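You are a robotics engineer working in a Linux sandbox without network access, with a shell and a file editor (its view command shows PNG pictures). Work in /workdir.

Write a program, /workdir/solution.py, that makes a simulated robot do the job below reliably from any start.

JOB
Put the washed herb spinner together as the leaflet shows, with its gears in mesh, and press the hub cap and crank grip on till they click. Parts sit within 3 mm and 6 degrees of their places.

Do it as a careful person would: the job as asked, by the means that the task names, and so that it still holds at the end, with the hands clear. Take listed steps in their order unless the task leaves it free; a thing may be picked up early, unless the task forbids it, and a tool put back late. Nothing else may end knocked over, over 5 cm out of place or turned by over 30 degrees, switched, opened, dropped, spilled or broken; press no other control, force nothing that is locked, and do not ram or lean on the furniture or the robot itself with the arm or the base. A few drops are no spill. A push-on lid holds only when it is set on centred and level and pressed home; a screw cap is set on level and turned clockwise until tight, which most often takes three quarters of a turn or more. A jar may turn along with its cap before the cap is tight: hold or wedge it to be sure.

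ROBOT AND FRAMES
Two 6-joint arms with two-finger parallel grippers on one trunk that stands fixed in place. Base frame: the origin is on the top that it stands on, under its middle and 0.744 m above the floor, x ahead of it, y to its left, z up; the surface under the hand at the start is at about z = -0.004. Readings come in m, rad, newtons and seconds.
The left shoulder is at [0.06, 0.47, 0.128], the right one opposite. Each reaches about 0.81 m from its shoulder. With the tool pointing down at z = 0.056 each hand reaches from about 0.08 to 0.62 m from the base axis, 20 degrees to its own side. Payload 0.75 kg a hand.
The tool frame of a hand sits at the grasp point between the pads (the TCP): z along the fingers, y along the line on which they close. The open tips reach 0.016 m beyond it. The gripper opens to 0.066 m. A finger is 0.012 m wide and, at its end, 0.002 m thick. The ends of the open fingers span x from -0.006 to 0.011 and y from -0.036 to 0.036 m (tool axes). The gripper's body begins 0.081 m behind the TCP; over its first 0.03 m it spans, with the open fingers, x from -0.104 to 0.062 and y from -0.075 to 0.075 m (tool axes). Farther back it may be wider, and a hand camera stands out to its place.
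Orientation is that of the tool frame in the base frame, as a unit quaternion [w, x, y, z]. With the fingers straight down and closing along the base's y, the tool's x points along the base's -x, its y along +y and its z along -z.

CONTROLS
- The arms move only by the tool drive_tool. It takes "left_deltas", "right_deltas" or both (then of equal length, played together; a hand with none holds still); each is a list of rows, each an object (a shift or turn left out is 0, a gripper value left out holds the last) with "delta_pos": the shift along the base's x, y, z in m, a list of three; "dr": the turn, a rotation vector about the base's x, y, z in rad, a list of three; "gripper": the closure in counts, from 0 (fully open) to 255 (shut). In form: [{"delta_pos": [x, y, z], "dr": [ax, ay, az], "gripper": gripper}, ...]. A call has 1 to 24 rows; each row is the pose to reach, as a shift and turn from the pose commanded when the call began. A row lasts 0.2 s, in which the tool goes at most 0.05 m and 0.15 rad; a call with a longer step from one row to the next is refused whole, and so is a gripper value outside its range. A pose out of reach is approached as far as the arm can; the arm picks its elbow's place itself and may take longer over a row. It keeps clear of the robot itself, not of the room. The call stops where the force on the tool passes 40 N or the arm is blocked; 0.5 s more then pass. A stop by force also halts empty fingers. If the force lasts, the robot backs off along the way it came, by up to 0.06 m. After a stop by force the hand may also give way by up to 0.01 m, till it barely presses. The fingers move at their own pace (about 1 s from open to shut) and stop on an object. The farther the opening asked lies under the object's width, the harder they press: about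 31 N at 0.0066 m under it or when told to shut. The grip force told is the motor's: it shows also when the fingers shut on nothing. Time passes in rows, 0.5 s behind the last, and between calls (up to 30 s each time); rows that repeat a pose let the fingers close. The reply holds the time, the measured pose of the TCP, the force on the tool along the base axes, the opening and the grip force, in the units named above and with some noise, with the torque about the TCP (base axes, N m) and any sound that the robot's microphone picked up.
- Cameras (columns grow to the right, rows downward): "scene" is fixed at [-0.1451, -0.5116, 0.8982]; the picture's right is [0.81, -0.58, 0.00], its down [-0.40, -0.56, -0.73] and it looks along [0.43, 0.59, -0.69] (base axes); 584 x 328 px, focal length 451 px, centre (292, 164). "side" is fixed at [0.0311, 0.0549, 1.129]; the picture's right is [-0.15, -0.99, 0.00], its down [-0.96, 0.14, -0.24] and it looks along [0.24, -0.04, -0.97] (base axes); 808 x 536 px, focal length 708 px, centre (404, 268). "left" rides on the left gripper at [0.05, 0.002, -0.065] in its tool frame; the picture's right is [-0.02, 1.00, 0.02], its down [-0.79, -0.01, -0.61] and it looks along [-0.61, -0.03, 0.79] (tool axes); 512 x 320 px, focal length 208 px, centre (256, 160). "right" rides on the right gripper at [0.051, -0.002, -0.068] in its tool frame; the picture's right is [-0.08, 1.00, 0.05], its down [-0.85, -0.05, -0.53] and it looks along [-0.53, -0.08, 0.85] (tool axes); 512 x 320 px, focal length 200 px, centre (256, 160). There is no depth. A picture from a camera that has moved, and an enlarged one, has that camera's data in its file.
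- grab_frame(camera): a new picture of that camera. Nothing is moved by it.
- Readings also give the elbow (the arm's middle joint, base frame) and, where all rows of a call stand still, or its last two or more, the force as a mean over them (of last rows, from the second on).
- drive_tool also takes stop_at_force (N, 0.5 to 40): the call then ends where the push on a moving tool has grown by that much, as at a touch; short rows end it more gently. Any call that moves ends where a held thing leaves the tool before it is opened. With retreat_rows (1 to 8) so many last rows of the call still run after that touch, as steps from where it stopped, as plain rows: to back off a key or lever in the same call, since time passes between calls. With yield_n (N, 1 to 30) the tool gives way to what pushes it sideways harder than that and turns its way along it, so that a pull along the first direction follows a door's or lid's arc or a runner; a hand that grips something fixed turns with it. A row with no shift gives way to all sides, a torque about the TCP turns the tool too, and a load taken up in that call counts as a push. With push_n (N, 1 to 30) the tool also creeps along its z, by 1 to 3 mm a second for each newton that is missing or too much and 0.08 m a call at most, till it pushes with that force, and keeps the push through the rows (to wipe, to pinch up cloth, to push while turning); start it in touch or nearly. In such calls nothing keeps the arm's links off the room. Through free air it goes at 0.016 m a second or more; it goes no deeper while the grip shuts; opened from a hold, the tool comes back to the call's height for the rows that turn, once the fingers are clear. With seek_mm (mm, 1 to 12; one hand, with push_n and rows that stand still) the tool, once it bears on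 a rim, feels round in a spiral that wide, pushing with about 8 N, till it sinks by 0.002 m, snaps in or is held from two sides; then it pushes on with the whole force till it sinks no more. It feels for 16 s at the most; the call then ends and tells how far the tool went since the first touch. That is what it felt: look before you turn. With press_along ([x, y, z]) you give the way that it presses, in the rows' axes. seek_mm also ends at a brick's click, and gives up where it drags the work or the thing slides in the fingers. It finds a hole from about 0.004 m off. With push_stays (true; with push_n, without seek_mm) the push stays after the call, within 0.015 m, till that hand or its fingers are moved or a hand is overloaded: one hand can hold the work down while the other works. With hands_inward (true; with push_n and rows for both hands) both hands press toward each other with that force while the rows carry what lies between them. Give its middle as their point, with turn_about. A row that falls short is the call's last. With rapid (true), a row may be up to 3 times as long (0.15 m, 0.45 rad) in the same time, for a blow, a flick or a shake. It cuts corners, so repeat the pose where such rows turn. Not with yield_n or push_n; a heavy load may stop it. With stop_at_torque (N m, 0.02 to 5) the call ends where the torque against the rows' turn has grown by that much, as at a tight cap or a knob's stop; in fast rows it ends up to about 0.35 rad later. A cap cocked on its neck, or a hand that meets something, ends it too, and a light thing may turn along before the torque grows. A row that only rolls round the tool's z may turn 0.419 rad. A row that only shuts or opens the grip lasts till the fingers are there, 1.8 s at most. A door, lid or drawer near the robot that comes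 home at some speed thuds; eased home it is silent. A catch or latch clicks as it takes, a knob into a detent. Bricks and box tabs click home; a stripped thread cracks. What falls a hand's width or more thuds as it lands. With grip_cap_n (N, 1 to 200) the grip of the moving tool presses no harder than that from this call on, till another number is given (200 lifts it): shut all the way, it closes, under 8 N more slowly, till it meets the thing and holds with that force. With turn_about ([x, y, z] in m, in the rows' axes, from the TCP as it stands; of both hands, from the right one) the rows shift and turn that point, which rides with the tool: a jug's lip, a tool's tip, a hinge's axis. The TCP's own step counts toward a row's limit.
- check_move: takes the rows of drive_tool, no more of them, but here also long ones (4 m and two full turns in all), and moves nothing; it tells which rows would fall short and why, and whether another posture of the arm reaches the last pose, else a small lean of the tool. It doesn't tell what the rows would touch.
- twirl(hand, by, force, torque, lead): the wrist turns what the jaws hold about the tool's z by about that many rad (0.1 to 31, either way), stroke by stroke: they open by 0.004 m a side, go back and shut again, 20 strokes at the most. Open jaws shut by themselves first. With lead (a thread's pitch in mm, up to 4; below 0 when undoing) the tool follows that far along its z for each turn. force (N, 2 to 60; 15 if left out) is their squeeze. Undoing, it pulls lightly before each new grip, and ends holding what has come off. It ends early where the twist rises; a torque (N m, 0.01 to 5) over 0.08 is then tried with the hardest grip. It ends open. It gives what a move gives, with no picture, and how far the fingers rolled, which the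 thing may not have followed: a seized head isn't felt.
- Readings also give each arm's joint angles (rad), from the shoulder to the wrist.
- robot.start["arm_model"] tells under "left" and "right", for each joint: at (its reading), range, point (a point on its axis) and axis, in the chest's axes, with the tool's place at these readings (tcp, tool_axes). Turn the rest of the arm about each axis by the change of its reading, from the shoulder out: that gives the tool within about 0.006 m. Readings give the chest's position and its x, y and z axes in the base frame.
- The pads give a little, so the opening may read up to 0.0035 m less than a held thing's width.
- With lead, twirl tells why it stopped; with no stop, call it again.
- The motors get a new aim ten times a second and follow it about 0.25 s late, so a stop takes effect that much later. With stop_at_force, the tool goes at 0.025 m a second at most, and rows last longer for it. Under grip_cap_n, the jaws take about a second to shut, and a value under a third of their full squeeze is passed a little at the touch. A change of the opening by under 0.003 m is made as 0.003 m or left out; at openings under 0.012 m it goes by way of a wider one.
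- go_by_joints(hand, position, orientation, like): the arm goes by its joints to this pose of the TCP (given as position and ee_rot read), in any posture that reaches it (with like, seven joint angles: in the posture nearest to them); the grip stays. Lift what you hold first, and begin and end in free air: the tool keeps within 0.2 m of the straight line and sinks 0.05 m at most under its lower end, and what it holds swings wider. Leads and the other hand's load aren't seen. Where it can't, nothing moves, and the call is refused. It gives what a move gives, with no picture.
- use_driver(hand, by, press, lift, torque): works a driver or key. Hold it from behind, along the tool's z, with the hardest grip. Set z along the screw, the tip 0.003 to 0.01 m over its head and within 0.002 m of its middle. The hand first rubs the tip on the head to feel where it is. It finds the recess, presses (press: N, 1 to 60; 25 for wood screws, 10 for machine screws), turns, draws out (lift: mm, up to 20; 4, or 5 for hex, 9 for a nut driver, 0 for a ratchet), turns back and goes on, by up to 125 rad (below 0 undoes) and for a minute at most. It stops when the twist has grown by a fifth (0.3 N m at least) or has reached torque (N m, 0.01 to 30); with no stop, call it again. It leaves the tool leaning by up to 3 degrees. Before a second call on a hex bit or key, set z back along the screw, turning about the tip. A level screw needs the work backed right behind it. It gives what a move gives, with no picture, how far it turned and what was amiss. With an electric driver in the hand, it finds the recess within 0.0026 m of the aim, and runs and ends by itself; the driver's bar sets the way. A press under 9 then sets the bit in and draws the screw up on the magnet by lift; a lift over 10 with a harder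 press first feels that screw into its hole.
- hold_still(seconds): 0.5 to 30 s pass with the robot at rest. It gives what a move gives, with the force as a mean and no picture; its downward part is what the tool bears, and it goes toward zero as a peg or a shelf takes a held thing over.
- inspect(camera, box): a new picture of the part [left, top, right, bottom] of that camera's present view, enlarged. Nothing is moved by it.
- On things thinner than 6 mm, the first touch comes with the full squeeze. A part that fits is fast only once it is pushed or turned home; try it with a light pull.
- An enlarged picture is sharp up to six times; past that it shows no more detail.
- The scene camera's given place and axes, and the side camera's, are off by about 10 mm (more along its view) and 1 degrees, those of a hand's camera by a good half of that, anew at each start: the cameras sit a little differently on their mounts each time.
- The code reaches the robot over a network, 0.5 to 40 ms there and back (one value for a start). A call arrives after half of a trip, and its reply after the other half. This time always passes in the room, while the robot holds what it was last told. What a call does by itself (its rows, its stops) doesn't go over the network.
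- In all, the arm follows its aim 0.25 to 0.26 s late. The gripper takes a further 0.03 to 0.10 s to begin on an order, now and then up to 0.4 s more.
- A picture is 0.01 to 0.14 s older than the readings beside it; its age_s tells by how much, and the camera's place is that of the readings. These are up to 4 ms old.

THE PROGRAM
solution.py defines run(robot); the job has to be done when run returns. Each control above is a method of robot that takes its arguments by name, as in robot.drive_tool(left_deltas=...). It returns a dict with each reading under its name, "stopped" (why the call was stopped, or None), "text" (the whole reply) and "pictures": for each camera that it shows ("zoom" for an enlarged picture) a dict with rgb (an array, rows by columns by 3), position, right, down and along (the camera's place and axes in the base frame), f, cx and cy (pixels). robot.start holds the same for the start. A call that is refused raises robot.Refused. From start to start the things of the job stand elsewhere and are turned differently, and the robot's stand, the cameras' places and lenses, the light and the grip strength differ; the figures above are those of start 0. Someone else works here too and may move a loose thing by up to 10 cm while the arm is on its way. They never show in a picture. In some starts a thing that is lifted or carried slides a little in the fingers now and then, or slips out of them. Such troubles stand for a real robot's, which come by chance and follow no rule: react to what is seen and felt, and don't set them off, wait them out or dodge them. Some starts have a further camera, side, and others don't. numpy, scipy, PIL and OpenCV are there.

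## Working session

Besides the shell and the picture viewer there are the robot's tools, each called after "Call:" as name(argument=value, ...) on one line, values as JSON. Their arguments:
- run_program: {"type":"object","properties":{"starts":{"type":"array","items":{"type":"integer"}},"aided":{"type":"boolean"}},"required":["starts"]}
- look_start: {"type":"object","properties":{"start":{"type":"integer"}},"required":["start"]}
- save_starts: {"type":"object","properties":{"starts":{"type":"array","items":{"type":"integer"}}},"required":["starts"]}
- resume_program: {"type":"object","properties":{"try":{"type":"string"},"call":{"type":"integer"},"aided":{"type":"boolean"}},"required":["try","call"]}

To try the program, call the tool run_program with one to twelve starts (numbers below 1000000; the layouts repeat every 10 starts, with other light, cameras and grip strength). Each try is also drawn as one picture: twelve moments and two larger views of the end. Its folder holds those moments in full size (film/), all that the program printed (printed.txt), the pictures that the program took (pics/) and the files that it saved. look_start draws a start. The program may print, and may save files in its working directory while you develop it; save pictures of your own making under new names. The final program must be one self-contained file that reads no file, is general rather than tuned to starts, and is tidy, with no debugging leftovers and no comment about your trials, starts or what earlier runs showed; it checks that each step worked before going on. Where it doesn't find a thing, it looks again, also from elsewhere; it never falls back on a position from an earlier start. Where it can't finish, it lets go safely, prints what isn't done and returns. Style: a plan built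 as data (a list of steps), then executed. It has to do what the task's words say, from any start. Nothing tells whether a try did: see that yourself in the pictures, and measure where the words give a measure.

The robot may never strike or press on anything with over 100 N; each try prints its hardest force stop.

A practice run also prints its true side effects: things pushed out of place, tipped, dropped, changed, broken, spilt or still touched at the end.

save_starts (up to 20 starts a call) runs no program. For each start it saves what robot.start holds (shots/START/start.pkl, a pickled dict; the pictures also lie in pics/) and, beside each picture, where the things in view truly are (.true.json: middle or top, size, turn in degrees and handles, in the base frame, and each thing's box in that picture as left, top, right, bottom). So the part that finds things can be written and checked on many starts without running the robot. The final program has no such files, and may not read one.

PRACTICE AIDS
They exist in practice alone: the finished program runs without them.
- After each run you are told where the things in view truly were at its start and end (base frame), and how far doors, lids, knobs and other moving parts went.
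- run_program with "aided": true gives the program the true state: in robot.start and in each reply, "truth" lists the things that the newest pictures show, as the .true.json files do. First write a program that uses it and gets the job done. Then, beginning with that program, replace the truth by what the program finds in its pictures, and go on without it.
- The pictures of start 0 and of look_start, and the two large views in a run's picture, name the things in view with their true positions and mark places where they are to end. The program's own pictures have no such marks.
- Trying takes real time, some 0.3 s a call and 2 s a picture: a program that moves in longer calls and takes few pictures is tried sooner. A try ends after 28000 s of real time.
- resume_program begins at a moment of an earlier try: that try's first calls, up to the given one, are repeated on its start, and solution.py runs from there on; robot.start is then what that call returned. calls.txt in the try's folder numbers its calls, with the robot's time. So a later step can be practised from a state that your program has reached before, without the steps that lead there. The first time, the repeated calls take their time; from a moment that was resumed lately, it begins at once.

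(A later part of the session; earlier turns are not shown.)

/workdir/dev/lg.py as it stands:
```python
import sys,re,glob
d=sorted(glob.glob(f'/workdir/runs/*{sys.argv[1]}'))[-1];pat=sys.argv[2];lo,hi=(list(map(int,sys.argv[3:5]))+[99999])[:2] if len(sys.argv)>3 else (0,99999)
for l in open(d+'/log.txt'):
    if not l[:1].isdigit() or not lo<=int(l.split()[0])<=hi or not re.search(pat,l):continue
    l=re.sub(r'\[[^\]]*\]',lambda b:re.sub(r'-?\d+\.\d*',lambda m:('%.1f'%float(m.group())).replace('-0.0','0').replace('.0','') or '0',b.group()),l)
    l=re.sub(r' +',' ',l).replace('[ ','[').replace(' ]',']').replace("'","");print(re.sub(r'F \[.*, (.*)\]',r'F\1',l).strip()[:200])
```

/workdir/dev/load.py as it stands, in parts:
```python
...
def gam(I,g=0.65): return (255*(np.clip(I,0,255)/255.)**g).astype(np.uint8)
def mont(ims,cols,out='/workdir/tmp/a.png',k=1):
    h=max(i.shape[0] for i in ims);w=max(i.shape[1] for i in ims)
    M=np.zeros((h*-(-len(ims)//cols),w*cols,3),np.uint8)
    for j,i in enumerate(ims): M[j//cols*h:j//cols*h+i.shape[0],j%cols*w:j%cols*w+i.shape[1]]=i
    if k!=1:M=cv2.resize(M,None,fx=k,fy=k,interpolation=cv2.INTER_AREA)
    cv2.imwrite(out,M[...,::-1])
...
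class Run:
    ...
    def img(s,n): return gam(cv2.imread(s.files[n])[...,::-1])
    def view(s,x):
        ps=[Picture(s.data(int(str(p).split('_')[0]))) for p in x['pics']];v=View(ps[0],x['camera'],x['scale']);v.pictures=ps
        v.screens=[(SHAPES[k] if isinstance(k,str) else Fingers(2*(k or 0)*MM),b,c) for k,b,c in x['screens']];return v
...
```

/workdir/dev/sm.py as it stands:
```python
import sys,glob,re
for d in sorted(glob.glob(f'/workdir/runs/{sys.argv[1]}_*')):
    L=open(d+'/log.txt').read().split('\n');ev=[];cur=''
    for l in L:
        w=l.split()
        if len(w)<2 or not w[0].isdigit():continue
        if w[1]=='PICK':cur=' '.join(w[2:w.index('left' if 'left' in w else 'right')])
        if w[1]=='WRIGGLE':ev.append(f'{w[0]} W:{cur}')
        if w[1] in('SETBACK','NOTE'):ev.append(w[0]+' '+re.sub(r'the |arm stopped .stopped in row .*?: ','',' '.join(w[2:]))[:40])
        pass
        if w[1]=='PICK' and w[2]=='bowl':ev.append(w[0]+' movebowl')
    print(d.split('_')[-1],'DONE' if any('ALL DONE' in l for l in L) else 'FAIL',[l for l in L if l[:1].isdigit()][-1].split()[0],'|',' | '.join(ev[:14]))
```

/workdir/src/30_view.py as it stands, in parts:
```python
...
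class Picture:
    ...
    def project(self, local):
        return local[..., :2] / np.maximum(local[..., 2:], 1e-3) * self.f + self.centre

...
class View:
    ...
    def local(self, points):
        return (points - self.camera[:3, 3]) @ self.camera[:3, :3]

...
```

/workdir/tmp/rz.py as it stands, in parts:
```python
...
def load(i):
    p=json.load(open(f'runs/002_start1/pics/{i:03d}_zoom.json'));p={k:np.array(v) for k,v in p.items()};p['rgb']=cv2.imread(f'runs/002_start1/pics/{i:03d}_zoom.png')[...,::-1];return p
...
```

```bash
cd /workdir && cat src/30_view.py
```

```text
# ---------------------------------------------------------------- measuring in pictures

class Picture:
    def __init__(self, data):
        self.rgb = cv2.GaussianBlur(np.asarray(data["rgb"], np.float32), (0, 0), 0.7)
        self.f, self.centre = float(data["f"]), np.array([data["cx"], data["cy"]], float) - 0.5
        self.size = np.array(self.rgb.shape[1::-1])
        axes = np.array([data["right"], data["down"], data["along"]]).T
        self.camera = pose(Rotation.from_matrix(axes).as_matrix(), data["position"])

    def project(self, local):
        return local[..., :2] / np.maximum(local[..., 2:], 1e-3) * self.f + self.centre

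    def shows(self, pixels, margin=3):
        return ((pixels > margin) & (pixels < self.size - 1 - margin)).all(-1)

    def sample(self, pixels, image=None):
        pixels = np.asarray(pixels, np.float32)
        return cv2.remap(self.rgb if image is None else image, pixels[..., 0], pixels[..., 1],
                         cv2.INTER_LINEAR, borderMode=cv2.BORDER_REPLICATE)

    def edges_across(self, pixels, normals, reach):
        """Offsets (px) and strengths (0 to 1) of the clearest edges along each normal."""
        steps = np.arange(-reach - 4, reach + 5)
        line = pixels[:, None] + steps[:, None] * normals[:, None]
        along = normals[:, None, ::-1] * (1, -1)
        colour = np.mean([self.sample(line + k * along) for k in (-2, -1, 0, 1, 2)], 0)
        slope = (colour[:, 2:] - colour[:, :-2]) / 2
        size = norm(slope, axis=-1)
        before, middle, after = size[:, 2:-4], size[:, 3:-3], size[:, 4:-2]
        sharp = np.minimum(middle, norm(slope[:, 3:-3] - (slope[:, :-6] + slope[:, 6:]) / 2, axis=-1))
        sharp = sharp / (1.0 + 0.008 * colour[:, 4:-4].mean(-1))
        strength = np.where((middle > before) & (middle >= after), sharp ** 2 / (sharp ** 2 + 2 * sharp + 1.5), 0)
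        offset = steps[4:-4] + 0.5 * (before - after) / np.minimum(before - 2 * middle + after, -1e-6)
        best = np.argsort(-strength, 1)[:, :5]
        return np.take_along_axis(offset, best, 1), np.take_along_axis(strength, best, 1)


@dataclass
class Fit:
    pose: np.ndarray
    score: float = 0.0
    count: int = 0
    scores: dict = field(default_factory=dict)
    sure: bool = False
    marked: bool = False  # whether the edges that show its turn were seen


class View:
    """The pictures taken from one place of a camera, and the fitting of shapes to them."""

    def __init__(self, picture, camera, scale):
        self.pictures, self.camera, self.scale = [picture], camera, scale * MM
        self.screens, self.source = [], None

    def zoom(self, points, margin=0.0):
        """Adds an enlarged picture of the region that holds these points."""
        if len(points) == 0:
            return
        whole, local = self.pictures[0], self.local(np.atleast_2d(points))
        pixels, rim = whole.project(local), margin * whole.f / max(local[:, 2].min(), 0.03)
        low, high = np.clip(pixels.min(0) - rim, 0, whole.size), np.clip(pixels.max(0) + rim, 0, whole.size)
        share = max(((high - low) / whole.size).max(), 1 / 6)
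        if share < 0.8 and (high > low).all():
            corner = np.clip((low + high - whole.size * share) / 2, 0, whole.size * (1 - share))
            self.pictures.append(Picture(self.source(np.r_[corner, corner + whole.size * share].round(2).tolist())))

    def screen(self, shape, frame, scale=None):
        """Declares a body that hides what lies behind it."""
        self.screens.append((shape, inv(frame), scale or self.scale))

    def hidden(self, points):
        hidden = np.zeros(len(points), bool)
        for shape, back, scale in self.screens:
            hidden |= shape.hides(apply(back, points) / scale, apply(back, self.camera[:3, 3]) / scale)
        return hidden

    def local(self, points):
        return (points - self.camera[:3, 3]) @ self.camera[:3, :3]

    def outline(self, shape, frame, only=None):
        """The visible edge points of a shape at this pose, with their directions and tags."""
        eye = apply(inv(frame), self.camera[:3, 3]) / self.scale
        points, tangents, tags = shape.outline(eye)
        world = apply(frame, points * self.scale)
        keep = self.pictures[0].shows(self.pictures[0].project(self.local(world)))
        if only is not None:
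            keep &= np.isin(tags, only)
        keep[keep] = ~shape.hides(points[keep], eye) & ~self.hidden(world[keep])
        return world[keep], tangents[keep] @ frame[:3, :3].T, tags[keep]

    def edges(self, points, tangents, reach):
        """For each point: the direction across its edge, the offsets (m) and strengths of edges seen there, and the blur."""
        local, heading = self.local(points), tangents @ self.camera[:3, :3]
        flat = local[:, :2] / local[:, 2:]
        normals = unit(heading[:, :2] - flat * heading[:, 2:])[:, ::-1] * (1, -1)
        across = np.c_[normals, -(normals * flat).sum(1)] @ self.camera[:3, :3].T
        offsets, strengths, blur = np.zeros((len(points), 5)), np.zeros((len(points), 5)), np.ones(len(points))
        left = np.ones(len(points), bool)
        for picture in sorted(self.pictures, key=lambda p: -p.f):
            pixels = picture.project(local)
            mine = left & picture.shows(pixels)
            if mine.any():
                grain = local[mine, 2] / picture.f
                width = int(np.clip(reach / np.median(grain), 3, 60))
                found, strengths[mine] = picture.edges_across(pixels[mine], normals[mine], width)
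                offsets[mine], blur[mine] = found * grain[:, None], np.hypot(0.55 * grain, 0.08 * MM)
                left &= ~mine
        return across, offsets, strengths, blur

    def shows(self, shape, frame, mark):
        return len(self.outline(shape, frame, [mark.tag])[0]) >= mark.least

    def support(self, shape, frame, mark):
        """How well the picture's edges bear out a shape's mark at this pose, from 0 to 1."""
        points, tangents, _ = self.outline(shape, frame, [mark.tag])
        if len(points) < mark.least:
            return 0.0
        _, offsets, strengths, blur = self.edges(points, tangents, 2 * mark.slack * MM)
        width = np.hypot(blur, mark.slack * MM)[:, None]
        return float((strengths * np.exp(-0.5 * (offsets / width) ** 2)).max(1).sum() / (len(points) + 6))

    def _settle(self, shape, frame, prior, stiffness, reach, only):
        """One round of fitting: edges are gathered once, and several starts are annealed onto them."""
        points, tangents, tags = self.outline(shape, frame, only)
        if len(points) < 12:
            return Fit(frame)
        across, offsets, strengths, blur = self.edges(points, tangents, reach)
        slope = np.c_[across, np.cross(points - frame[:3, 3], across)]
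        home = difference(prior, frame)
        loose = inv(slope.T @ slope / (len(points) * (reach / 6) ** 2) + stiffness)
        starts = 16 if reach > 1.2 * MM else 1
        change = np.random.default_rng(0).standard_normal((starts, 6)) @ np.linalg.cholesky(loose).T
        change[0] = 0
        for share in np.r_[np.geomspace(0.3, 0.02, 10), 0, 0, 0]:
            width = np.hypot(blur, reach * share)
            miss = offsets - (change @ slope.T)[..., None]
            pull = strengths * np.exp(-0.5 * (miss / width[:, None]) ** 2)
            nearest = pull.argmax(-1)[..., None]
            weight = np.take_along_axis(pull, nearest, -1)[..., 0]
            weighted = slope.T * (weight / width ** 2)[:, None]
            hessian = weighted @ slope + stiffness
            push = weighted @ np.take_along_axis(miss, nearest, -1) + ((home - change) @ stiffness)[..., None]
            change = change + np.linalg.solve(hessian, push)[..., 0]
        strain = (((change - home) @ stiffness) * (change - home)).sum(1)
        best = np.argmax(weight.sum(1) - strain / 2)
        scores = {tag: float(weight[best, tags == tag].mean()) for tag in set(tags.tolist())}
        return Fit(nudged(frame, change[best]), float(weight[best].mean()), len(points), scores)

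    def fit(self, shape, guess, shift, tilt, spin=0.01 * DEG, only=None, reach=None):
        """Fits a shape's pose, given a guess and its likely errors in place, tilt and turn about its axis."""
        axes = guess[:3, :3]
        stiffness = np.zeros((6, 6))
        stiffness[:3, :3] = axes @ np.diag(np.ones(3) / np.square(shift)) @ axes.T
        stiffness[3:, 3:] = axes @ np.diag(1 / np.square([tilt, tilt, spin])) @ axes.T
        result, reach = Fit(guess), reach or min(2.5 * np.max(shift), 8 * MM)
        for width in (reach, reach / 2, min(reach / 4, 1.1 * MM), 0.4 * MM):
            result = self._settle(shape, result.pose, guess, stiffness, width, only)
        return result

    def search(self, shape, guess, radius, depth, only=None):
        """The pose, shifted sideways and along the line of sight, at which the shape's edges match best."""
        points, tangents, _ = self.outline(shape, guess, only)
        if len(points) < 12:
            return guess
        thin = slice(None, None, len(points) // 200 + 1)
        local, heading = self.local(points[thin]), tangents[thin] @ self.camera[:3, :3]
        picture = max(self.pictures, key=lambda p: (p.shows(p.project(local)).mean() > 0.8, p.f))
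        ray = unit(local.mean(0))
        step = max(radius / 14, 0.8 * norm(local.mean(0)) / picture.f)
        heading = heading[:, :2] - local[:, :2] / local[:, 2:] * heading[:, 2:]
        bins = np.round((np.arctan2(heading[:, 1], heading[:, 0]) / np.pi + 0.5) * 6).astype(int) % 6
        maps = self._edge_maps(picture, 0.7 * step * picture.f / np.median(local[:, 2]))
        axes = np.vstack([guess[:3, :2].T @ self.camera[:3, :3], ray])
        across, along = np.arange(-radius, radius + step / 2, step), np.linspace(-depth, depth, 7)
        shifts = np.stack(np.meshgrid(across, across, along), -1).reshape(-1, 3) @ axes
        pixels = np.clip(np.round(picture.project(local + shifts[:, None])), 0, picture.size - 1).astype(int)
        best = maps[bins, pixels[..., 1], pixels[..., 0]].sum(1).argmax()
        return shifted(guess, self.camera[:3, :3] @ shifts[best])

    @staticmethod
    def _edge_maps(picture, blur):
        fine = picture.rgb - cv2.GaussianBlur(picture.rgb, (0, 0), 3)
        dx, dy = cv2.Sobel(fine, -1, 1, 0) / 8, cv2.Sobel(fine, -1, 0, 1) / 8
        floor = 1.5 + 0.02 * picture.rgb.mean(-1)
        sizes = np.array([norm(dx * np.cos(a) + dy * np.sin(a), axis=-1) for a in np.arange(6) * np.pi / 6])
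        maps = (sizes - sizes.mean(0)) / (sizes.max(0) + floor)
        maps[:, [0, -1]], maps[:, :, [0, -1]] = 0, 0
        return np.array([cv2.GaussianBlur(m, (0, 0), max(blur, 0.6)) for m in maps])

    def spin(self, shape, frame, mark, loyalty):
        """The pose, turned about its axis, at which the marking edges match best. The given turn gets a head start."""
        best, most = frame, self.support(shape, frame, mark) + loyalty
        if not loyalty or most < 0.5:
            for angle in np.arange(-mark.period / 2, mark.period / 2, mark.step):
                turned = frame @ pose(rot_z(angle * DEG))
                support = self.support(shape, turned, mark)
                if support > most:
                    best, most = turned, support
        return best

    def spots(self, kind, floor, count=5, cell=2.5 * MM):
        """Likely places of a part that stands at this height, by its colour against its surround: (clarity, foot)."""
        picture = self.pictures[0]
        grid = np.stack(np.meshgrid(*(np.arange(*span, cell) for span in WORK_AREA), [floor]), -1)[:, :, 0]
        tones = (np.log(picture.rgb + 10) @ kind.tone).astype(np.float32)
        angles, contrasts = np.arange(24) * np.pi / 12, []
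        for radius, height in kind.rims:
            points = grid + UP * height * self.scale
            pixels = picture.project(self.local(points))
            seen = picture.shows(pixels, 0)
            seen[seen] = ~self.hidden(points[seen])
            tone = cv2.blur(np.where(seen, picture.sample(pixels, tones), -1e4), (2, 2))
            tone[tone < -1e2] = np.nan
            inner, outer = (np.array([np.roll(tone, -np.round(step[1::-1]).astype(int), (0, 1))
                                      for step in polar((radius + side * (4.5 + radius / 25)) * self.scale / cell, angles)])
                            for side in (-1, 1))
            contrasts.append(np.nan_to_num(np.tanh((inner - outer) / 0.35)))
        clarity = cv2.GaussianBlur((np.max(contrasts, 0) + np.min(contrasts, 0) / 4).mean(0), (0, 0), 0.8)
        peaks = (clarity == cv2.dilate(clarity, np.ones((15, 15)))) & (clarity > 0.42)
        return sorted(zip(clarity[peaks].tolist(), grid[peaks]), key=lambda spot: -spot[0])[:count]
```

```bash
cd /workdir && cat src/40_arm.py; cat dev/hook.py; cat dev/load.py
```

```text
# ---------------------------------------------------------------- the arms

class Setback(Exception):
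    """A step did not work out and has to be begun again."""


class Stop(Setback):
    """The robot has stopped a move."""


class Chain:
    """The kinematics of one arm."""
    JOINTS = [0, 1, 3, 4, 5, 6]
    LEAST_ELBOW, MOST_STRETCH, MOST_BEND = 0.4, 0.592, 2.08
    STIFFNESS = np.array([43.0, 265.0, 227.0, 78.0, 37.0, 10.0])
    SOFTNESS = np.array([[0, 0, 0], [54, 54, 18], [0, 43, 56], [0, 0, 0], [0, 0, 31], [0, 0, 0]]) * 1e-3
    DRAG, DRAG_BY_LOAD = np.array([4.3, 0.6, 1.0, 1.8, 1.6, 4.0]) * 1e-3, np.array([0, 0.48, 0.55, 0, 0, 0])

    def __init__(self, start, side):
        model, chest = start["arm_model"][side], np.array(start["chest position"])
        self.rest, self.limits, points, axes = (np.array(model[key], float)[self.JOINTS]
                                                for key in ("at", "range", "point", "axis"))
        self.points, self.axes = points + chest, unit(axes)
        self.spins = np.array([np.cross(np.eye(3), axis) for axis in self.axes])
        self.rest_tool = pose(Rotation.from_matrix(np.array(model["tool_axes"]).T).as_matrix(), model["tcp"] + chest)
        self.shoulder, elbow, wrist = self.points[[1, 2, 4]]
        self.span = norm(elbow - self.shoulder) + norm(wrist - elbow)
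        self.hand = norm(self.rest_tool[:3, 3] - wrist)
        self.limits[2, 0] = self.LEAST_ELBOW

    def links(self, joints):
        turns = (joints - self.rest)[:, None, None]
        turns = np.eye(3) + np.sin(turns) * self.spins + (1 - np.cos(turns)) * self.spins @ self.spins
        frames = [np.eye(4)]
        for turn, point in zip(turns, self.points):
            frames.append(frames[-1] @ pose(turn, point - turn @ point))
        return np.array(frames[1:])

    def forward(self, joints):
        return self.links(joints)[-1] @ self.rest_tool

    def skeleton(self, joints):
        """The joints' axes, a point on each, and the TCP."""
        frames = self.links(joints)
        axes = np.einsum("kij,kj->ki", frames[:, :3, :3], self.axes)
        points = np.einsum("kij,kj->ki", frames[:, :3, :3], self.points) + frames[:, :3, 3]
        return axes, points, (frames[-1] @ self.rest_tool)[:3, 3]

    def jacobian(self, joints):
        axes, points, tcp = self.skeleton(joints)
        return np.c_[np.cross(axes, tcp - points), axes].T

    def droop(self, joints):
        """How far each joint's aim has to lead it to bear the arm's own weight."""
        axes, points, tcp = self.skeleton(joints)
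        limbs = np.diff([points[1], points[2], points[4], tcp], axis=0)
        return (self.SOFTNESS * np.cross(axes[:, None], limbs)[..., 2]).sum(1)

    def drag(self, joints):
        """How far each joint's aim has to lead it to overcome a middling friction, which grows with the load."""
        return self.DRAG + self.DRAG_BY_LOAD * np.abs(self.droop(joints))

    def inverse(self, goal, joints):
        for _ in range(25):
            error = difference(goal, self.forward(joints))
            if np.abs(error).max() < 1e-6:
                break
            slope = self.jacobian(joints)
            step = np.linalg.solve(slope.T @ slope + 1e-5 * np.eye(6), slope.T @ error)
            joints = np.clip(joints + step * min(1, 0.5 / np.abs(step).max()), *self.limits.T)
        return joints

    def posture(self, tool):
        """How far the wrist is from the shoulder at this pose, how far it is bent, and how far it is twisted."""
        wrist = tool[:3, 3] - self.hand * tool[:3, 2] - self.shoulder
        stretch = norm(wrist)
        slope = np.arcsin(wrist[2] / stretch) - np.arccos(min(stretch / self.span, 1))
        forearm = polar(np.cos(slope), bearing(wrist), np.sin(slope))
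        return stretch, np.arccos(forearm @ tool[:3, 2]), wrap(heading_of(tool) - bearing(wrist))

    def within_reach(self, tool):
        """The pose, drawn in toward the shoulder as far as it takes to reach it."""
        inward = -polar(MM, bearing(tool[:3, 3] - self.shoulder))
        for _ in range(250):
            stretch, bend, _ = self.posture(tool)
            if stretch < self.MOST_STRETCH and bend < self.MOST_BEND:
                break
            tool = shifted(tool, inward)
        return tool


class Arm:
    """One arm with its gripper and camera. Its moves take up the joints' friction in advance."""
    NUDGE = np.array([0, 0, 0, 0, 0, 0.04])
    FINE = [1, 3, 4, 5]
    EMPTY, FULL_OPENING = 0.7 * MM, 66.1 * MM

    def __init__(self, robot, side):
        self.robot, self.side, self.chain = robot, side, Chain(robot.start, side)
        self.offsets, self.strain, self.lead, self.friction = np.zeros(6), np.zeros(6), np.zeros(6), np.ones(6)
        self.last_way, self.last_lag, self.reversals = np.zeros(6), np.zeros(6), np.zeros(6)
        self.load, self.clicks, self.calibrated = None, 0, False
        self._take(robot.start)
        self._reset_aim(self.chain.droop(self.reading))
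        self.picture = Picture(robot.start["pictures"][side])
        self.mount = inv(self.tool) @ self.picture.camera

    def _take(self, reply):
        self.reply = reply
        self.reading = np.array(reply[self.side + "_joint angles"], float)[Chain.JOINTS]
        self.opening, self.force = reply[self.side + "_grip_width"], norm(reply[self.side + "_wrist_force"])
        if self.load is not None:
            self.load.pose = self.tool @ self.load.hand
        self.clicks += re.search(r"heard.*(snap|click)", reply.get("text") or "") is not None

    def _reset_aim(self, lead):
        self.wanted, self.aim, self.strain = self.reading, self.reading + lead, np.zeros(6)

    def _rebase(self):
        """Takes the place where the arm has come to rest as the one that its present aim stands for."""
        self.wanted = self.reading
        self.lead = self.aim - self.reading - self.strain - self.chain.droop(self.reading)

    @property
    def joints(self):
        return self.reading + self.offsets

    @property
    def tool(self):
        return self.chain.forward(self.joints)

    @property
    def goal(self):
        """Where the tool would be if nothing held it back."""
        return self.chain.forward(self.wanted + self.offsets)

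    @property
    def held_up(self):
        """How far something keeps the tool above its goal."""
        return self.tool[2, 3] - self.goal[2, 3]

    def heading(self, point):
        return bearing(point[:2] - self.chain.shoulder[:2])

    def _call(self, control, **arguments):
        try:
            return control(**arguments)
        except self.robot.Refused as refusal:
            raise Setback(f"the robot refused a call ({refusal})") from refusal

    def _drive(self, rows, **options):
        self._take(self._call(self.robot.drive_tool, **{self.side + "_deltas": rows}, **options))
        note_reply(self)  #dbg

    def _send(self, aims):
        """Sends joint aims as rows of tool poses, split where a step is too long for one row."""
        rows = [self.aim]
        for aim in aims:
            step = difference(self.chain.forward(aim), self.chain.forward(rows[-1]))
            count = int(max(norm(step[:3]) / 0.044, norm(step[3:]) / 0.135)) + 1
            rows += list(np.linspace(rows[-1], aim, count + 1)[1:])
        for first in range(1, len(rows), 24):
            batch, origin = rows[first:first + 24], self.chain.forward(self.aim)
            changes = [difference(self.chain.forward(aim), origin).tolist() for aim in batch]
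            self.aim = batch[-1]
            self._drive([{"delta_pos": change[:3], "dr": change[3:]} for change in changes])
            if self.reply["stopped"] or "short" in self.reply["text"]:
                self._reset_aim(self.chain.droop(self.reading))
                raise Stop(f"the {self.side} arm stopped ({self.reply['stopped'] or 'out of reach'})")

    def _follow(self, path, touching):
        """Takes the joints along a path, each aim leading by the friction in its direction of travel."""
        aims, anchor = [self.aim], path[0]
        travel = np.ptp(path, axis=0)
        for joints in path[1:]:
            moving = np.abs(joints - anchor) > np.minimum(0.5e-3, travel / 20)
            way = np.sign(np.where(moving, joints - anchor, self.strain)) * (travel > 0.4e-3)
            self.strain = way * self.friction * self.chain.drag(joints)
            anchor, self.wanted = np.where(moving, joints, anchor), joints - self.offsets
            aims.append(self.wanted + self.chain.droop(self.wanted) + self.lead + self.strain)
        before, last = self.reading, aims[-1]
        # The motors ignore a tiny step, unless it comes together with a roll of the wrist.
        if not touching and norm(difference(self.chain.forward(last), self.chain.forward(self.aim))[:3]) < 2 * MM:
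            aims[-1:] = last + self.NUDGE, last
        self._send(aims[1:] + [last])
        if touching:
            self.last_way = np.zeros(6)
        else:
            self._learn_friction(self.reading - before)

    def _learn_friction(self, moved):
        """A joint that has turned back shows its friction in how far its lag has changed."""
        lag = self.aim - self.reading - self.chain.droop(self.reading)
        way = np.sign(self.strain) * (moved * np.sign(self.strain) > 1.5e-3)
        if np.abs(moved[1:3]).max() > 0.2:
            self.last_way = np.zeros(6)
        turned = way * self.last_way < 0
        self.reversals += turned
        surprise = np.clip((way * (lag - self.last_lag) / 2 - 0.3e-3) / self.chain.drag(self.joints) - self.friction,
                           -0.5, 0.5)
        self.friction = np.clip(self.friction + turned * surprise / np.minimum(self.reversals + 1.5, 8), 0.1, 2)
        self.last_way, self.last_lag = np.where(way, way, self.last_way), np.where(way, lag, self.last_lag)

    def move(self, *goals, speed=0.16, touching=False):
        """Moves the tool through poses in straight lines. In touch it goes on from its goal, not from its place."""
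        if not touching:
            self._rebase()
        path, origin = [self.wanted + self.offsets], self.goal
        for goal in goals:
            change = difference(goal, origin)
            length = max(norm(change[:3]), 0.3 * norm(change[3:])) / (0.2 * speed)
            paces = np.ones(1) if length < 0.4 else np.r_[0.35, np.ones(int(length + 0.3)), 0.35]
            for share in np.cumsum(paces) / paces.sum():
                path.append(self.chain.inverse(self.chain.within_reach(nudged(origin, change * share)), path[-1]))
            origin = goal
        self._follow(path, touching)
        note("   move", self.side, change * U, "miss", difference(self.tool, goal) * U, "W", self.friction)  #dbg

    def travel(self, goal, height):
        """Goes to a pose by way of this height, turning the way round that keeps the wrist from winding up."""
        here = self.tool
        up, over = (shifted(end, UP * max(0.0, height - end[2, 3])) for end in (here, goal))
        turn = self.chain.posture(over)[2] - self.chain.posture(up)[2]
        turn += wrap(self.heading(over[:3, 3]) - self.heading(up[:3, 3]))
        halfway = [pose(rot_z(turn / 2) @ up[:3, :3], (up[:3, 3] + over[:3, 3]) / 2)] * bool(abs(turn) > 2.2)
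        self.move(*[up] * bool(height > here[2, 3]), *halfway, *[over] * bool(height > goal[2, 3]), goal)

    def trim(self, point, shift, spin=0.0, touching=False):
        """Shifts a point of the tool finely. The waist and the elbow, whose steps are coarse, stay still."""
        if not touching:
            self._rebase()
        joints, step = self.wanted + self.offsets, np.zeros(6)
        slope = self.chain.jacobian(joints)[:, self.FINE]
        at_point = slope[:3] + np.cross(slope[3:].T, point - self.tool[:3, 3]).T
        step[self.FINE] = np.linalg.solve(np.vstack([at_point, slope[5]]), np.r_[shift, spin])
        rows = int(max(norm(shift) / (4 * MM), abs(spin) / (4 * DEG))) + 1
        self._follow(np.linspace(joints, joints + step, rows + 1), touching)
        note("   trim", np.array(shift) / MM, spin / DEG, "miss", difference(self.tool, self.goal)[:3] / MM)  #dbg

    def bear_down(self, newtons):
        """Adds a straight downward push, by leading each soft joint with its share of the load."""
        joints = self.wanted + self.offsets
        step = -newtons * self.chain.jacobian(self.joints)[2] / Chain.STIFFNESS
        self._follow(np.linspace(joints, joints + step, int(abs(newtons) / 4) + 2), touching=True)
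        note("   bear", newtons, "miss", difference(self.tool, self.goal)[:3] / MM, "F", self.reply[self.side + "_wrist_force"])  #dbg

    def pause(self, seconds):
        self._drive([{"delta_pos": [0, 0, 0]}] * round(5 * seconds))

    def relax(self):
        """Takes the push off whatever the hand bears on."""
        with suppress(Stop):
            self.move(self.tool, speed=0.04, touching=True)

    def unload(self):
        self.load.hand, self.load = None, None

    def grip(self, opening):
        counts = int(np.clip(round(255 * (1 - opening / self.FULL_OPENING)), 0, 255))
        self._drive([{"gripper": counts}] * 2)

    def view_from(self, tool, scale):
        """The camera's view from this pose of the hand, in which the fingers hide what they cover."""
        view = View(self.picture, tool @ self.mount, scale)
        view.screen(Fingers(self.opening), tool, MM)
        return view

    def look(self, scale):
        self.picture = Picture(self._call(self.robot.grab_frame, camera=self.side)["pictures"][self.side])
        view = self.view_from(self.tool, scale)
        view.source = lambda box: self._call(self.robot.inspect, camera=self.side, box=box)["pictures"]["zoom"]
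        return view

    def calibrate(self):
        """Finds where the camera really sits, from the dark outline of the open fingers."""
        if self.calibrated:
            return
        view, fingers, tool = self.look(1.0), Fingers(self.opening), self.tool
        view.screens = []
        picture, points = view.pictures[0], view.local(apply(tool, fingers.points * MM))
        cores = np.array([fingers.place((2, 2, 4), side) for side in np.sign(fingers.points[:, 1])])
        pixels = picture.project(points)
        ahead = picture.project(view.local(apply(tool, (fingers.points + fingers.tangents) * MM)))
        inward = unit(ahead - pixels)[:, ::-1] * (2.5, -2.5)
        inward *= np.sign(((picture.project(view.local(apply(tool, cores * MM))) - pixels) * inward).sum(1))[:, None]
        steps = np.arange(-15, 16) * MM
        shifts = np.stack(np.meshgrid(steps, steps, 1.5 * steps[::2]), -1).reshape(-1, 3)
        pixels, light = picture.project(points + shifts[:, None]), np.log(picture.rgb.max(-1) + 12)
        contrast = np.tanh(2 * (picture.sample(pixels - inward, light) - picture.sample(pixels + inward, light)))
        guess = shifted(tool, view.camera[:3, :3] @ shifts[contrast.mean(1).argmax()])
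        fit = view.fit(fingers, guess, 3 * MM, 0.4 * DEG, 0.4 * DEG, reach=1.5 * MM)
        if fit.score > 0.6:
            self.mount, self.calibrated = inv(fit.pose) @ view.camera, True
        note("FINGERS", self.side, fit.score)  #dbg




import pickle,time
np.set_printoptions(precision=2,suppress=True,linewidth=200)
U=np.r_[[1e3]*3,[57.3]*3]
TK={'spinner bowl':BOWL,'spinner basket':BASKET,'drive plate':PLATE,'spinner lid':LID,'pinion gear':PINION,'idler gear':IDLER,'crank wheel':WHEEL,'hub cap':CAP,'crank grip':GRIP}
KN=dict(zip(TK.values(),'bowl basket plate lid pinion idler wheel cap grip'.split()));NK={v:k for k,v in KN.items()}
DBG=dict(n=0,robot=None,log=None,truth=None)
def note(*a):
    if DBG['log']: print(DBG['n'],*[round(float(x),2) if isinstance(x,float) else x for x in a],file=DBG['log'],flush=True)
def note_reply(arm):
    if DBG['log']: pickle.dump(dict(n=DBG['n'],side=arm.side,aim=arm.aim,q=arm.reading,strain=arm.strain,wanted=arm.wanted,off=arm.offsets,F=arm.reply[arm.side+'_wrist_force'],w=arm.opening),DBG['views'])
    t=arm.reply['text'];odd=[l for l in t.split('\n') if l and not l.startswith(('left_','right_','chest','t:','left joints','right joints'))]
    if odd or arm.reply['stopped']: note('   TEXT',arm.reply['stopped'],' | '.join(odd)[:300])
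def keep(tag,view,items):
    if DBG['log']:
        pickle.dump(dict(n=DBG['n'],tag=tag,pics=[p.n for p in view.pictures],camera=view.camera,scale=view.scale/MM,items=items,screens=[(getattr(s,'half',None) or next((KN[k] for k in KN if k.shape is s),None),b,c) for s,b,c in view.screens]),DBG['views']);DBG['views'].flush()
def note_fit(view,part,f):
    note('  see',part.name,f.score,f.count,{k:round(v,2) for k,v in f.scores.items() if k!='body'} or '','d',difference(f.pose,part.pose)*U,'z',f.pose[2,3]/MM,'tilt',f.pose[:2,2]/DEG,'yaw',round(bearing(f.pose[:3,0])/DEG,1));keep('see',view,[(KN[part.kind],f.pose)])
def note_spot(view,kind,c,f):
    d=[norm(f.pose[:2,3]-t['centre'][:2]) for t in (DBG['truth'] or [])+(DBG['truth0'] or []) if TK.get(t['name']) is kind]
    note('  spot',KN[kind],c,f.score,f.count,'off',round(min(d+[9.999])/MM),f.pose[:3,3]/MM,f.pose[:2,2]/DEG,{k:round(v,2) for k,v in f.scores.items() if k!='body'} or '');keep('spot',view,[(KN[kind],f.pose)])
def snap(point,size=0.12,cams=('scene',)):
    r=DBG['robot']
    for c in cams:
        p=r.start['pictures'].get(c)
        if p is None: continue
        P=Picture(p);v=View(P,P.camera,1);v.source=lambda box:r.inspect(camera=c,box=box)['pictures']['zoom'];v.zoom(point,size);note('snap',c)
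class Counted:
    def __init__(s,r): s.r=r;s.start=r.start;s.Refused=r.Refused;DBG.update(robot=s,log=open('log.txt','w'),views=open('views.pkl','wb'),truth=r.start.get('truth'),truth0=r.start.get('truth'))
    def __getattr__(s,k):
        def call(**a):
            x=getattr(s.r,k)(**a);DBG['n']+=1
            for c,p in (x.get('pictures') or {}).items():p['n']=DBG['n']
            if x.get('truth'):DBG['truth']=x['truth'];pickle.dump(dict(n=DBG['n'],truth=[t for t in x['truth'] if t['name'] in TK]),DBG['views'])
            return x
        return call
_pi=Picture.__init__
def _pj(s,d): _pi(s,d);s.n=d.get('n')
Picture.__init__=_pj
def tpose(t): return pose(rot_z(t['yaw']*DEG),[*t['centre'][:2],t['foot_top_z'][0]])
def note_truth(kind):
    for t in DBG['truth'] or []:
        if TK.get(t['name']) is kind and t['foot_top_z'][1]>0.05: note('   truth',KN[kind],np.array(t['centre'][:2])/MM,np.array(t['foot_top_z'])/MM,t['yaw'],t.get('tilt'))
_run=run
def run(robot): _run(Counted(robot))
import glob,pickle,sys,time
for _f in sorted(glob.glob('/workdir/src/*.py')): exec(compile(open(_f).read(),_f,'exec'))
exec(open('/workdir/dev/hook.py').read())
SHAPES={n:k.shape for n,k in NK.items()}
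def gam(I,g=0.65): return (255*(np.clip(I,0,255)/255.)**g).astype(np.uint8)
def mont(ims,cols,out='/workdir/tmp/a.png',k=1):
    h=max(i.shape[0] for i in ims);w=max(i.shape[1] for i in ims)
    M=np.zeros((h*-(-len(ims)//cols),w*cols,3),np.uint8)
    for j,i in enumerate(ims): M[j//cols*h:j//cols*h+i.shape[0],j%cols*w:j%cols*w+i.shape[1]]=i
    if k!=1:M=cv2.resize(M,None,fx=k,fy=k,interpolation=cv2.INTER_AREA)
    cv2.imwrite(out,M[...,::-1])
def over(v,items,i=-1):
    P=v.pictures[i];I=np.ascontiguousarray(gam(P.rgb))
    for S,T in items:
        for u,w in P.project(v.local(v.outline(S,T)[0])): 
            if abs(u)<3000 and abs(w)<3000: cv2.circle(I,(int(round(u)),int(round(w))),1,(255,0,255),-1)
    return I
import json,os
class Run:
    def __init__(s,name):
        s.d=sorted(glob.glob(f'/workdir/runs/*{name}'))[-1]
        fs=sorted((f for f in glob.glob(s.d+'/pics/*.png') if not os.path.basename(f).startswith('000')),key=lambda f:int(os.path.basename(f).split('_')[0]))
        ns=[int(l.split()[0]) for l in open(s.d+'/calls.txt') if l[:1].isdigit() and ('grab_frame' in l or 'inspect' in l)]
        s.files=dict(zip(ns[len(ns)-len(fs):],fs));s.views=[];s.arm=[];s.truth=[]
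        with open(s.d+'/views.pkl','rb') as f:
            while True:
                try:x=pickle.load(f);(s.views if 'pics' in x else s.truth if 'truth' in x else s.arm).append(x)
                except EOFError:break
    def data(s,n):
        f=s.files[n];j=json.load(open(f[:-3]+'json'));j['rgb']=cv2.imread(f)[...,::-1];return j
    def img(s,n): return gam(cv2.imread(s.files[n])[...,::-1])
    def view(s,x):
        ps=[Picture(s.data(int(str(p).split('_')[0]))) for p in x['pics']];v=View(ps[0],x['camera'],x['scale']);v.pictures=ps
        v.screens=[(SHAPES[k] if isinstance(k,str) else Fingers(2*(k or 0)*MM),b,c) for k,b,c in x['screens']];return v
    def show(s,n,kind=None,i=-1):
        x=[x for x in s.views if x['n']<=n and (kind is None or x['items'][0][0]==kind)][-1];return over(s.view(x),[(SHAPES[k],T) for k,T in x['items']],i)
```

```bash
cd /workdir && python dev/sm.py 024; python dev/lg.py 024_start70 'spot idler|SETBACK|PICK idler' | cut -c1-170 | head -40; python dev/lg.py 024_start70 'see' 405 414 | cut -c1-200
```

```text
start64 DONE 1030 | 260 lid is not where it should be | 477 W:pinion | 597 W:idler 1
start70 FAIL 513 | 120 basket is not where it should be | 412 idler 1 is not where it should be | 441 idler 1 is not where it should be | 468 idler 1 is not where it should be | 497 idler 1 is not where it should be
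start71 DONE 962 | 724 crank wheel is not where it should be
start72 DONE 903 | 179 left held thing left tool; commanded pos | 315 W:lid | 387 W:pinion | 497 W:idler 1 | 666 W:crank wheel
start73 DONE 941 | 215 left held thing left tool; commanded pos | 860 W:crank grip
start74 FAIL 530 | 348 W:lid | 363 drive plate is not where it should be | 415 drive plate is nowhere to be seen | 464 drive plate is nowhere to be seen | 515 drive plate is nowhere to be seen
start75 DONE 916 | 
start76 DONE 927 | 522 W:idler 1 | 802 W:hub cap
25 spot idler 0.81 0.77 162 off 3 [259.3 120.9 -4.6] [-0.4 0.3] {teeth: 0.45}
26 spot idler 0.67 0.77 95 off 4 [263.7 169.2 -2.7] [0 0.2] {teeth: 0.44}
51 spot idler 0.62 0.25 173 off 84 [318.6 -70.2 -8.2] [1.2 2] {teeth: 0.07}
63 spot idler 1.23 0.78 173 off 5 [273.6 -140 1] [-0.2 0.6] {teeth: 0.42}
64 spot idler 0.57 0.22 64 off 365 [607.3 21.4 -3.5] [-0.6 0] {teeth: 0.1}
87 spot idler 0.83 0.19 174 off 380 [640 169.2 -4.4] [0.8 0.4] {teeth: 0.13}
120 SETBACK the basket is not where it should be
409 PICK idler 1 left -90.0 30.0 1 1.44 [273.6 -140 1]
412 SETBACK the idler 1 is not where it should be
435 spot idler 1.23 0.79 173 off 5 [273.6 -139.8 0.8] [-0.3 0.5] {teeth: 0.42}
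436 spot idler 0.51 0.22 60 off 363 [604.2 17.7 0.2] [0.6 0.9] {teeth: 0.12}
436 PICK idler 1 left -90.0 30.0 1 1.41 [273.6 -139.8 0.8]
441 SETBACK the idler 1 is not where it should be
464 spot idler 1.23 0.77 173 off 5 [273.7 -139.7 -0.2] [-0.3 0.4] {teeth: 0.42}
465 spot idler 0.58 0.22 66 off 365 [607.6 22.4 -5.2] [-0.1 -1.8] {teeth: 0.08}
465 PICK idler 1 left -90.0 30.0 1 1.56 [273.7 -139.7 -0.2]
468 SETBACK the idler 1 is not where it should be
491 spot idler 1.23 0.78 173 off 4 [273.2 -139.6 0] [-0.1 0.5] {teeth: 0.4}
492 spot idler 0.42 0.32 29 off 363 [604.5 20.5 0.3] [-0.9 0.5] {teeth: 0.11}
492 PICK idler 1 left -90.0 30.0 1 1.5 [273.2 -139.6 0]
497 SETBACK the idler 1 is not where it should be
408 see lid 0.74 355 {pins: 0.46} d [0.6 0.2 0 -0.1 0.1 0.1] z 69.23 tilt [-0.1 0.1] yaw 31.4
409 see pinion 0.75 66 {hex: 0.74, teeth: 0.44} d [0 -0.1 0 -0.1 -0.1 0.6] z 80.86 tilt [-0.2 0.3] yaw -69.2
412 see idler 1 0.0 0 d [0 0 0 0 0 0] z 1.0 tilt [0 0] yaw 3.0
412 see idler 1 0.0 0 d [0 0 0 0 0 0] z 1.0 tilt [0 0] yaw 3.0
```

```bash
cd /workdir && python dev/lg.py 024_start70 '.' 409 413 | cut -c1-220; cat dev/sh.py; python - <<'E'
exec(open('dev/load.py').read())
r=Run('024_start70')
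x=[x for x in r.views if x['n']==412][-1]
v=r.view(x);print(x['pics'],[s[0] for s in x['screens']],v.camera[:3,3], x['items'][0][1][:3,3]);P=v.pictures[0]
print(P.project(v.local(x['items'][0][1][None,:3,3])))
mont([gam(P.rgb),r.img(413)],2)
E
```

```text
409 see pinion 0.75 66 {hex: 0.74, teeth: 0.44} d [0 -0.1 0 -0.1 -0.1 0.6] z 80.86 tilt [-0.2 0.3] yaw -69.2
409 CHECK pinion [-0.1 -0.1 0] tilt [0.1 0.2]
409 truth pinion [383 182] [79 97] -130.0 0
409 PICK idler 1 left -90.0 30.0 1 1.44 [273.6 -140 1]
411 move left [0 0 -56.5 0 0 0] miss [0.9 -1.6 3 0.1 -0.1 0.7] W [1.1 0.9 1 0.6 0.5 0.7]
412 see idler 1 0.0 0 d [0 0 0 0 0 0] z 1.0 tilt [0 0] yaw 3.0
412 see idler 1 0.0 0 d [0 0 0 0 0 0] z 1.0 tilt [0 0] yaw 3.0
412 SETBACK the idler 1 is not where it should be
413 snap scene
exec(open('/workdir/dev/load.py').read())
ims=[];Rs={}
for a in sys.argv[1:]:
    if 'start' in a: R=Run(a);continue
    n,*r=a.split(':');n=int(n)
    I=R.img(n) if not r else R.show(n,r[0] or None,int(r[1]) if len(r)>1 else -1)
    I=cv2.resize(I,(512,round(512*I.shape[0]/I.shape[1])),interpolation=cv2.INTER_AREA);cv2.putText(I,a,(3,14),0,0.5,(0,255,255));ims.append(I)
mont(ims,3 if len(ims)!=4 else 2,k=float(os.environ.get('K',0.8)))
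[412] [13.299999999999999, 'wheel', 'cap'] [ 0.26 -0.06  0.13] [ 0.27 -0.14  0.  ]
[[292.26 -39.67]]
```

View /workdir/tmp/a.png

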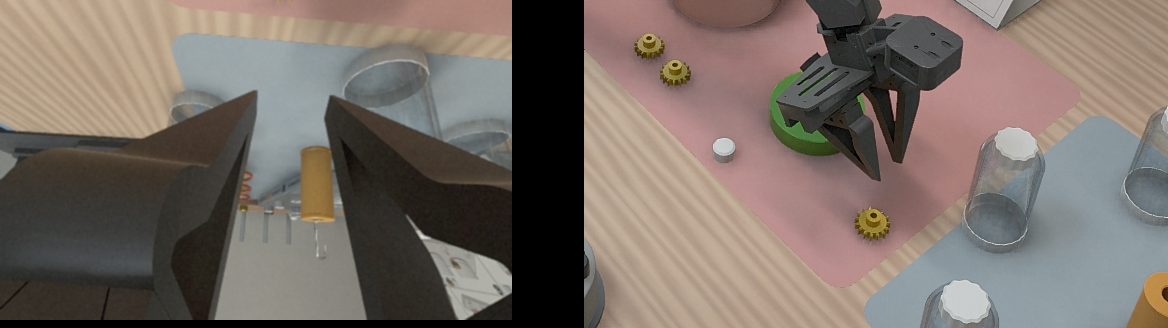

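```bash
cd /workdir && python dev/lg.py 024_start74 'see|ERR|SETB|CHECK|spot' 345 420 | cut -c1-200 | head -40; python dev/sh.py 024_start74 363:plate:0 363:plate 364
```

```text
347 see lid 0.7 245 {pins: 0.68} d [-0.7 0.6 0.4 1.6 1.5 0.3] z 69.96 tilt [1.4 -2.8] yaw 38.2
347 ERR lid [1 -0.1 5.1] tilt [-2.8 -1.6] turn 0.0 up 6.9
351 see lid 0.68 248 {pins: 0.67} d [1 -0.8 -0.2 -1.3 -1.4 -0.8] z 67.67 tilt [0.1 -1.7] yaw 37.3
351 ERR lid [2.5 0 2.8] tilt [-1.7 -0.4] turn 0.0 up 4.84
354 see lid 0.63 250 {pins: 0.67} d [-0.2 0.1 -0.2 -0.5 -0.2 0.5] z 66.84 tilt [-0.2 -0.8] yaw 37.8
354 ERR lid [4.1 0.4 1.9] tilt [-0.8 0] turn 0.0 up 2.27
357 see lid 0.63 249 {pins: 0.69} d [-0.1 -0.1 -0.4 -0.5 0.2 0.1] z 65.97 tilt [-0.2 -0.2] yaw 37.8
357 ERR lid [4 0.5 1.1] tilt [-0.2 0] turn 0.0 up 4.26
363 see drive plate 0.19 188 {hex: 0.21, shaft: 0.17} d [-0.6 -0.2 0.2 0 0 0] z 56.9 tilt [-0.2 0] yaw -50.1
363 SETBACK the drive plate is not where it should be
375 spot plate 0.58 0.15 340 off 12 [404.7 163.2 56.2] [0.1 -0.1] {hex: 0.13, shaft: 0.17}
376 spot plate 0.54 0.19 343 off 29 [420.1 126 57.7] [-0.1 -0.3] {hex: 0.12, shaft: 0.15}
379 spot plate 0.59 0.1 357 off 12 [407.2 164.2 56.4] [-0.2 0.1] {shaft: 0.1}
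380 spot plate 0.57 0.15 324 off 137 [587.6 373 57.5] [-0.3 -0.4] {hex: 0.12, shaft: 0.21}
385 spot plate 0.53 0.14 288 off 14 [396 150.2 57.5] [-0.3 -0.4] {shaft: 0.13}
386 spot plate 0.49 0.17 317 off 177 [587 159.1 56.5] [-0.6 -0.6] {hex: 0.21, shaft: 0.17}
389 spot plate 0.44 0.06 333 off 357 [453.2 -201.2 56.3] [0 0.2] {shaft: 0.03}
390 spot plate 0.43 0.26 58 off 18 [403.5 136.5 57.5] [-0.1 0]
393 spot plate 0.59 0.12 356 off 365 [255.9 -178 56.9] [-0.2 -0.1] {shaft: 0.2}
394 spot plate 0.45 0.17 85 off 19 [410.8 133.9 56.9] [0.1 0]
395 spot plate 0.44 0.15 359 off 471 [296.6 -303.7 56.9] [-0.6 0.2] {shaft: 0.18}
398 spot plate 0.54 0.12 330 off 14 [422.2 159.7 57.5] [0.1 0.1] {shaft: 0.11}
399 spot plate 0.53 0.11 346 off 24 [421 131.3 56.9] [0 0.3] {shaft: 0.08}
400 spot plate 0.49 0.1 340 off 13 [398.5 147.6 56.6] [-0.1 0] {shaft: 0.1}
403 spot plate 0.43 0.27 79 off 22 [401.5 132.2 57.3] [-0.2 0.1]
406 spot plate 0.65 0.17 361 off 31 [408.5 121.7 56.2] [-0.1 -0.4] {hex: 0.16, shaft: 0.18}
407 spot plate 0.56 0.12 360 off 18 [411 171.3 56.8] [-0.1 -0.1] {shaft: 0.16}
408 spot plate 0.55 0.11 359 off 16 [425.8 154.5 56.4] [-0.2 0.2] {shaft: 0.16}
415 spot plate 0.48 0.11 286 off 286 [278 630.5 56.9] [0.2 0.3] {shaft: 0.11}
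415 SETBACK the drive plate is nowhere to be seen
```

View /workdir/tmp/a.png

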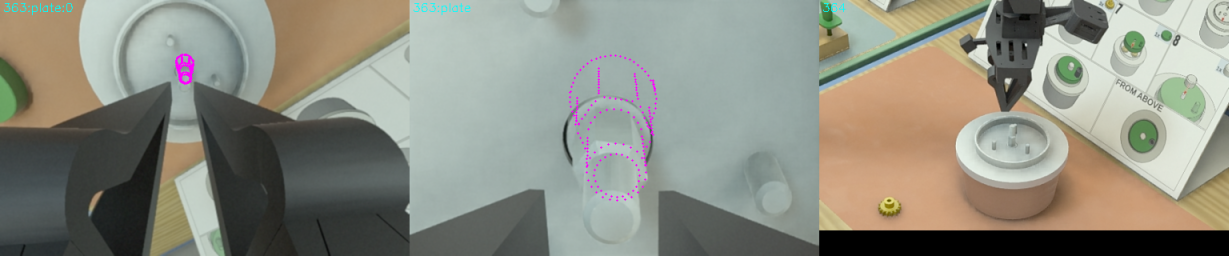

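```bash
cd /workdir; cat > dev/slips.py <<'E'
exec(open('/workdir/dev/load.py').read())
tot=0
for d in sorted(glob.glob('/workdir/runs/0*_start*')):
    if int(os.path.basename(d)[:3])<int(sys.argv[1]) or not os.path.exists(d+'/log.txt'): continue
    L=open(d+'/log.txt').read().split('\n');tot+=1
    last=None;gi=0
    for i,l in enumerate(L):
        if 'PICK' in l: last=l
        if ' grip ' in l and 'see' not in l and 'spot' not in l and 'crank' not in l: gi=int(l.split()[0])
        if 'held thing left' in l:
            n=int(l.split()[0]);print(os.path.basename(d),n,'after',n-gi,' '.join(last.split()[2:4]),'thud' if any('thud' in x for x in L[i:i+6]) else '')
print(tot)
E
python dev/slips.py 16; cat dev/tr.py | head -30
```

```text
018_start40 238 after 3 lid left 
018_start40 238 after 3 lid left 
018_start48 86 after 3 basket left 
018_start48 86 after 3 basket left 
018_start48 682 after 3 crank wheel 
018_start48 682 after 3 crank wheel 
020_start43 381 after 121 lid left 
020_start43 381 after 121 lid left 
020_start51 114 after 6 basket left thud
020_start51 114 after 6 basket left 
021_start52 376 after 104 lid left 
021_start52 376 after 104 lid left 
023_start62 204 after 6 drive plate 
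023_start62 204 after 6 drive plate 
023_start62 917 after 6 crank grip thud
023_start62 917 after 6 crank grip 
023_start70 890 after 177 drive plate 
023_start70 890 after 177 drive plate 
024_start72 179 after 3 drive plate 
024_start72 179 after 3 drive plate 
024_start73 215 after 3 lid left 
024_start73 215 after 3 lid left 
56
# truth changes: python dev/tr.py RUN_startN [lo hi] [name]
exec(open('/workdir/dev/load.py').read())
R=Run(sys.argv[1]);lo,hi=(int(sys.argv[2]),int(sys.argv[3])) if len(sys.argv)>3 else (0,9999);names=sys.argv[4:]
last={}
for x in R.truth:
    for t in x['truth']:
        k=KN[TK[t['name']]]
        if names and k not in names: continue
        v=np.r_[t['centre'][:2],t['foot_top_z']]/MM
        old=last.setdefault(k,[])
        if not any(np.abs(v-o).max()<1.5 for o in old[-(6 if k=='idler' else 1):]):
            old.append(v)
            if lo<=x['n']<=hi: print(x['n'],k,v.round(0),t['yaw'],t.get('tilt'))
```

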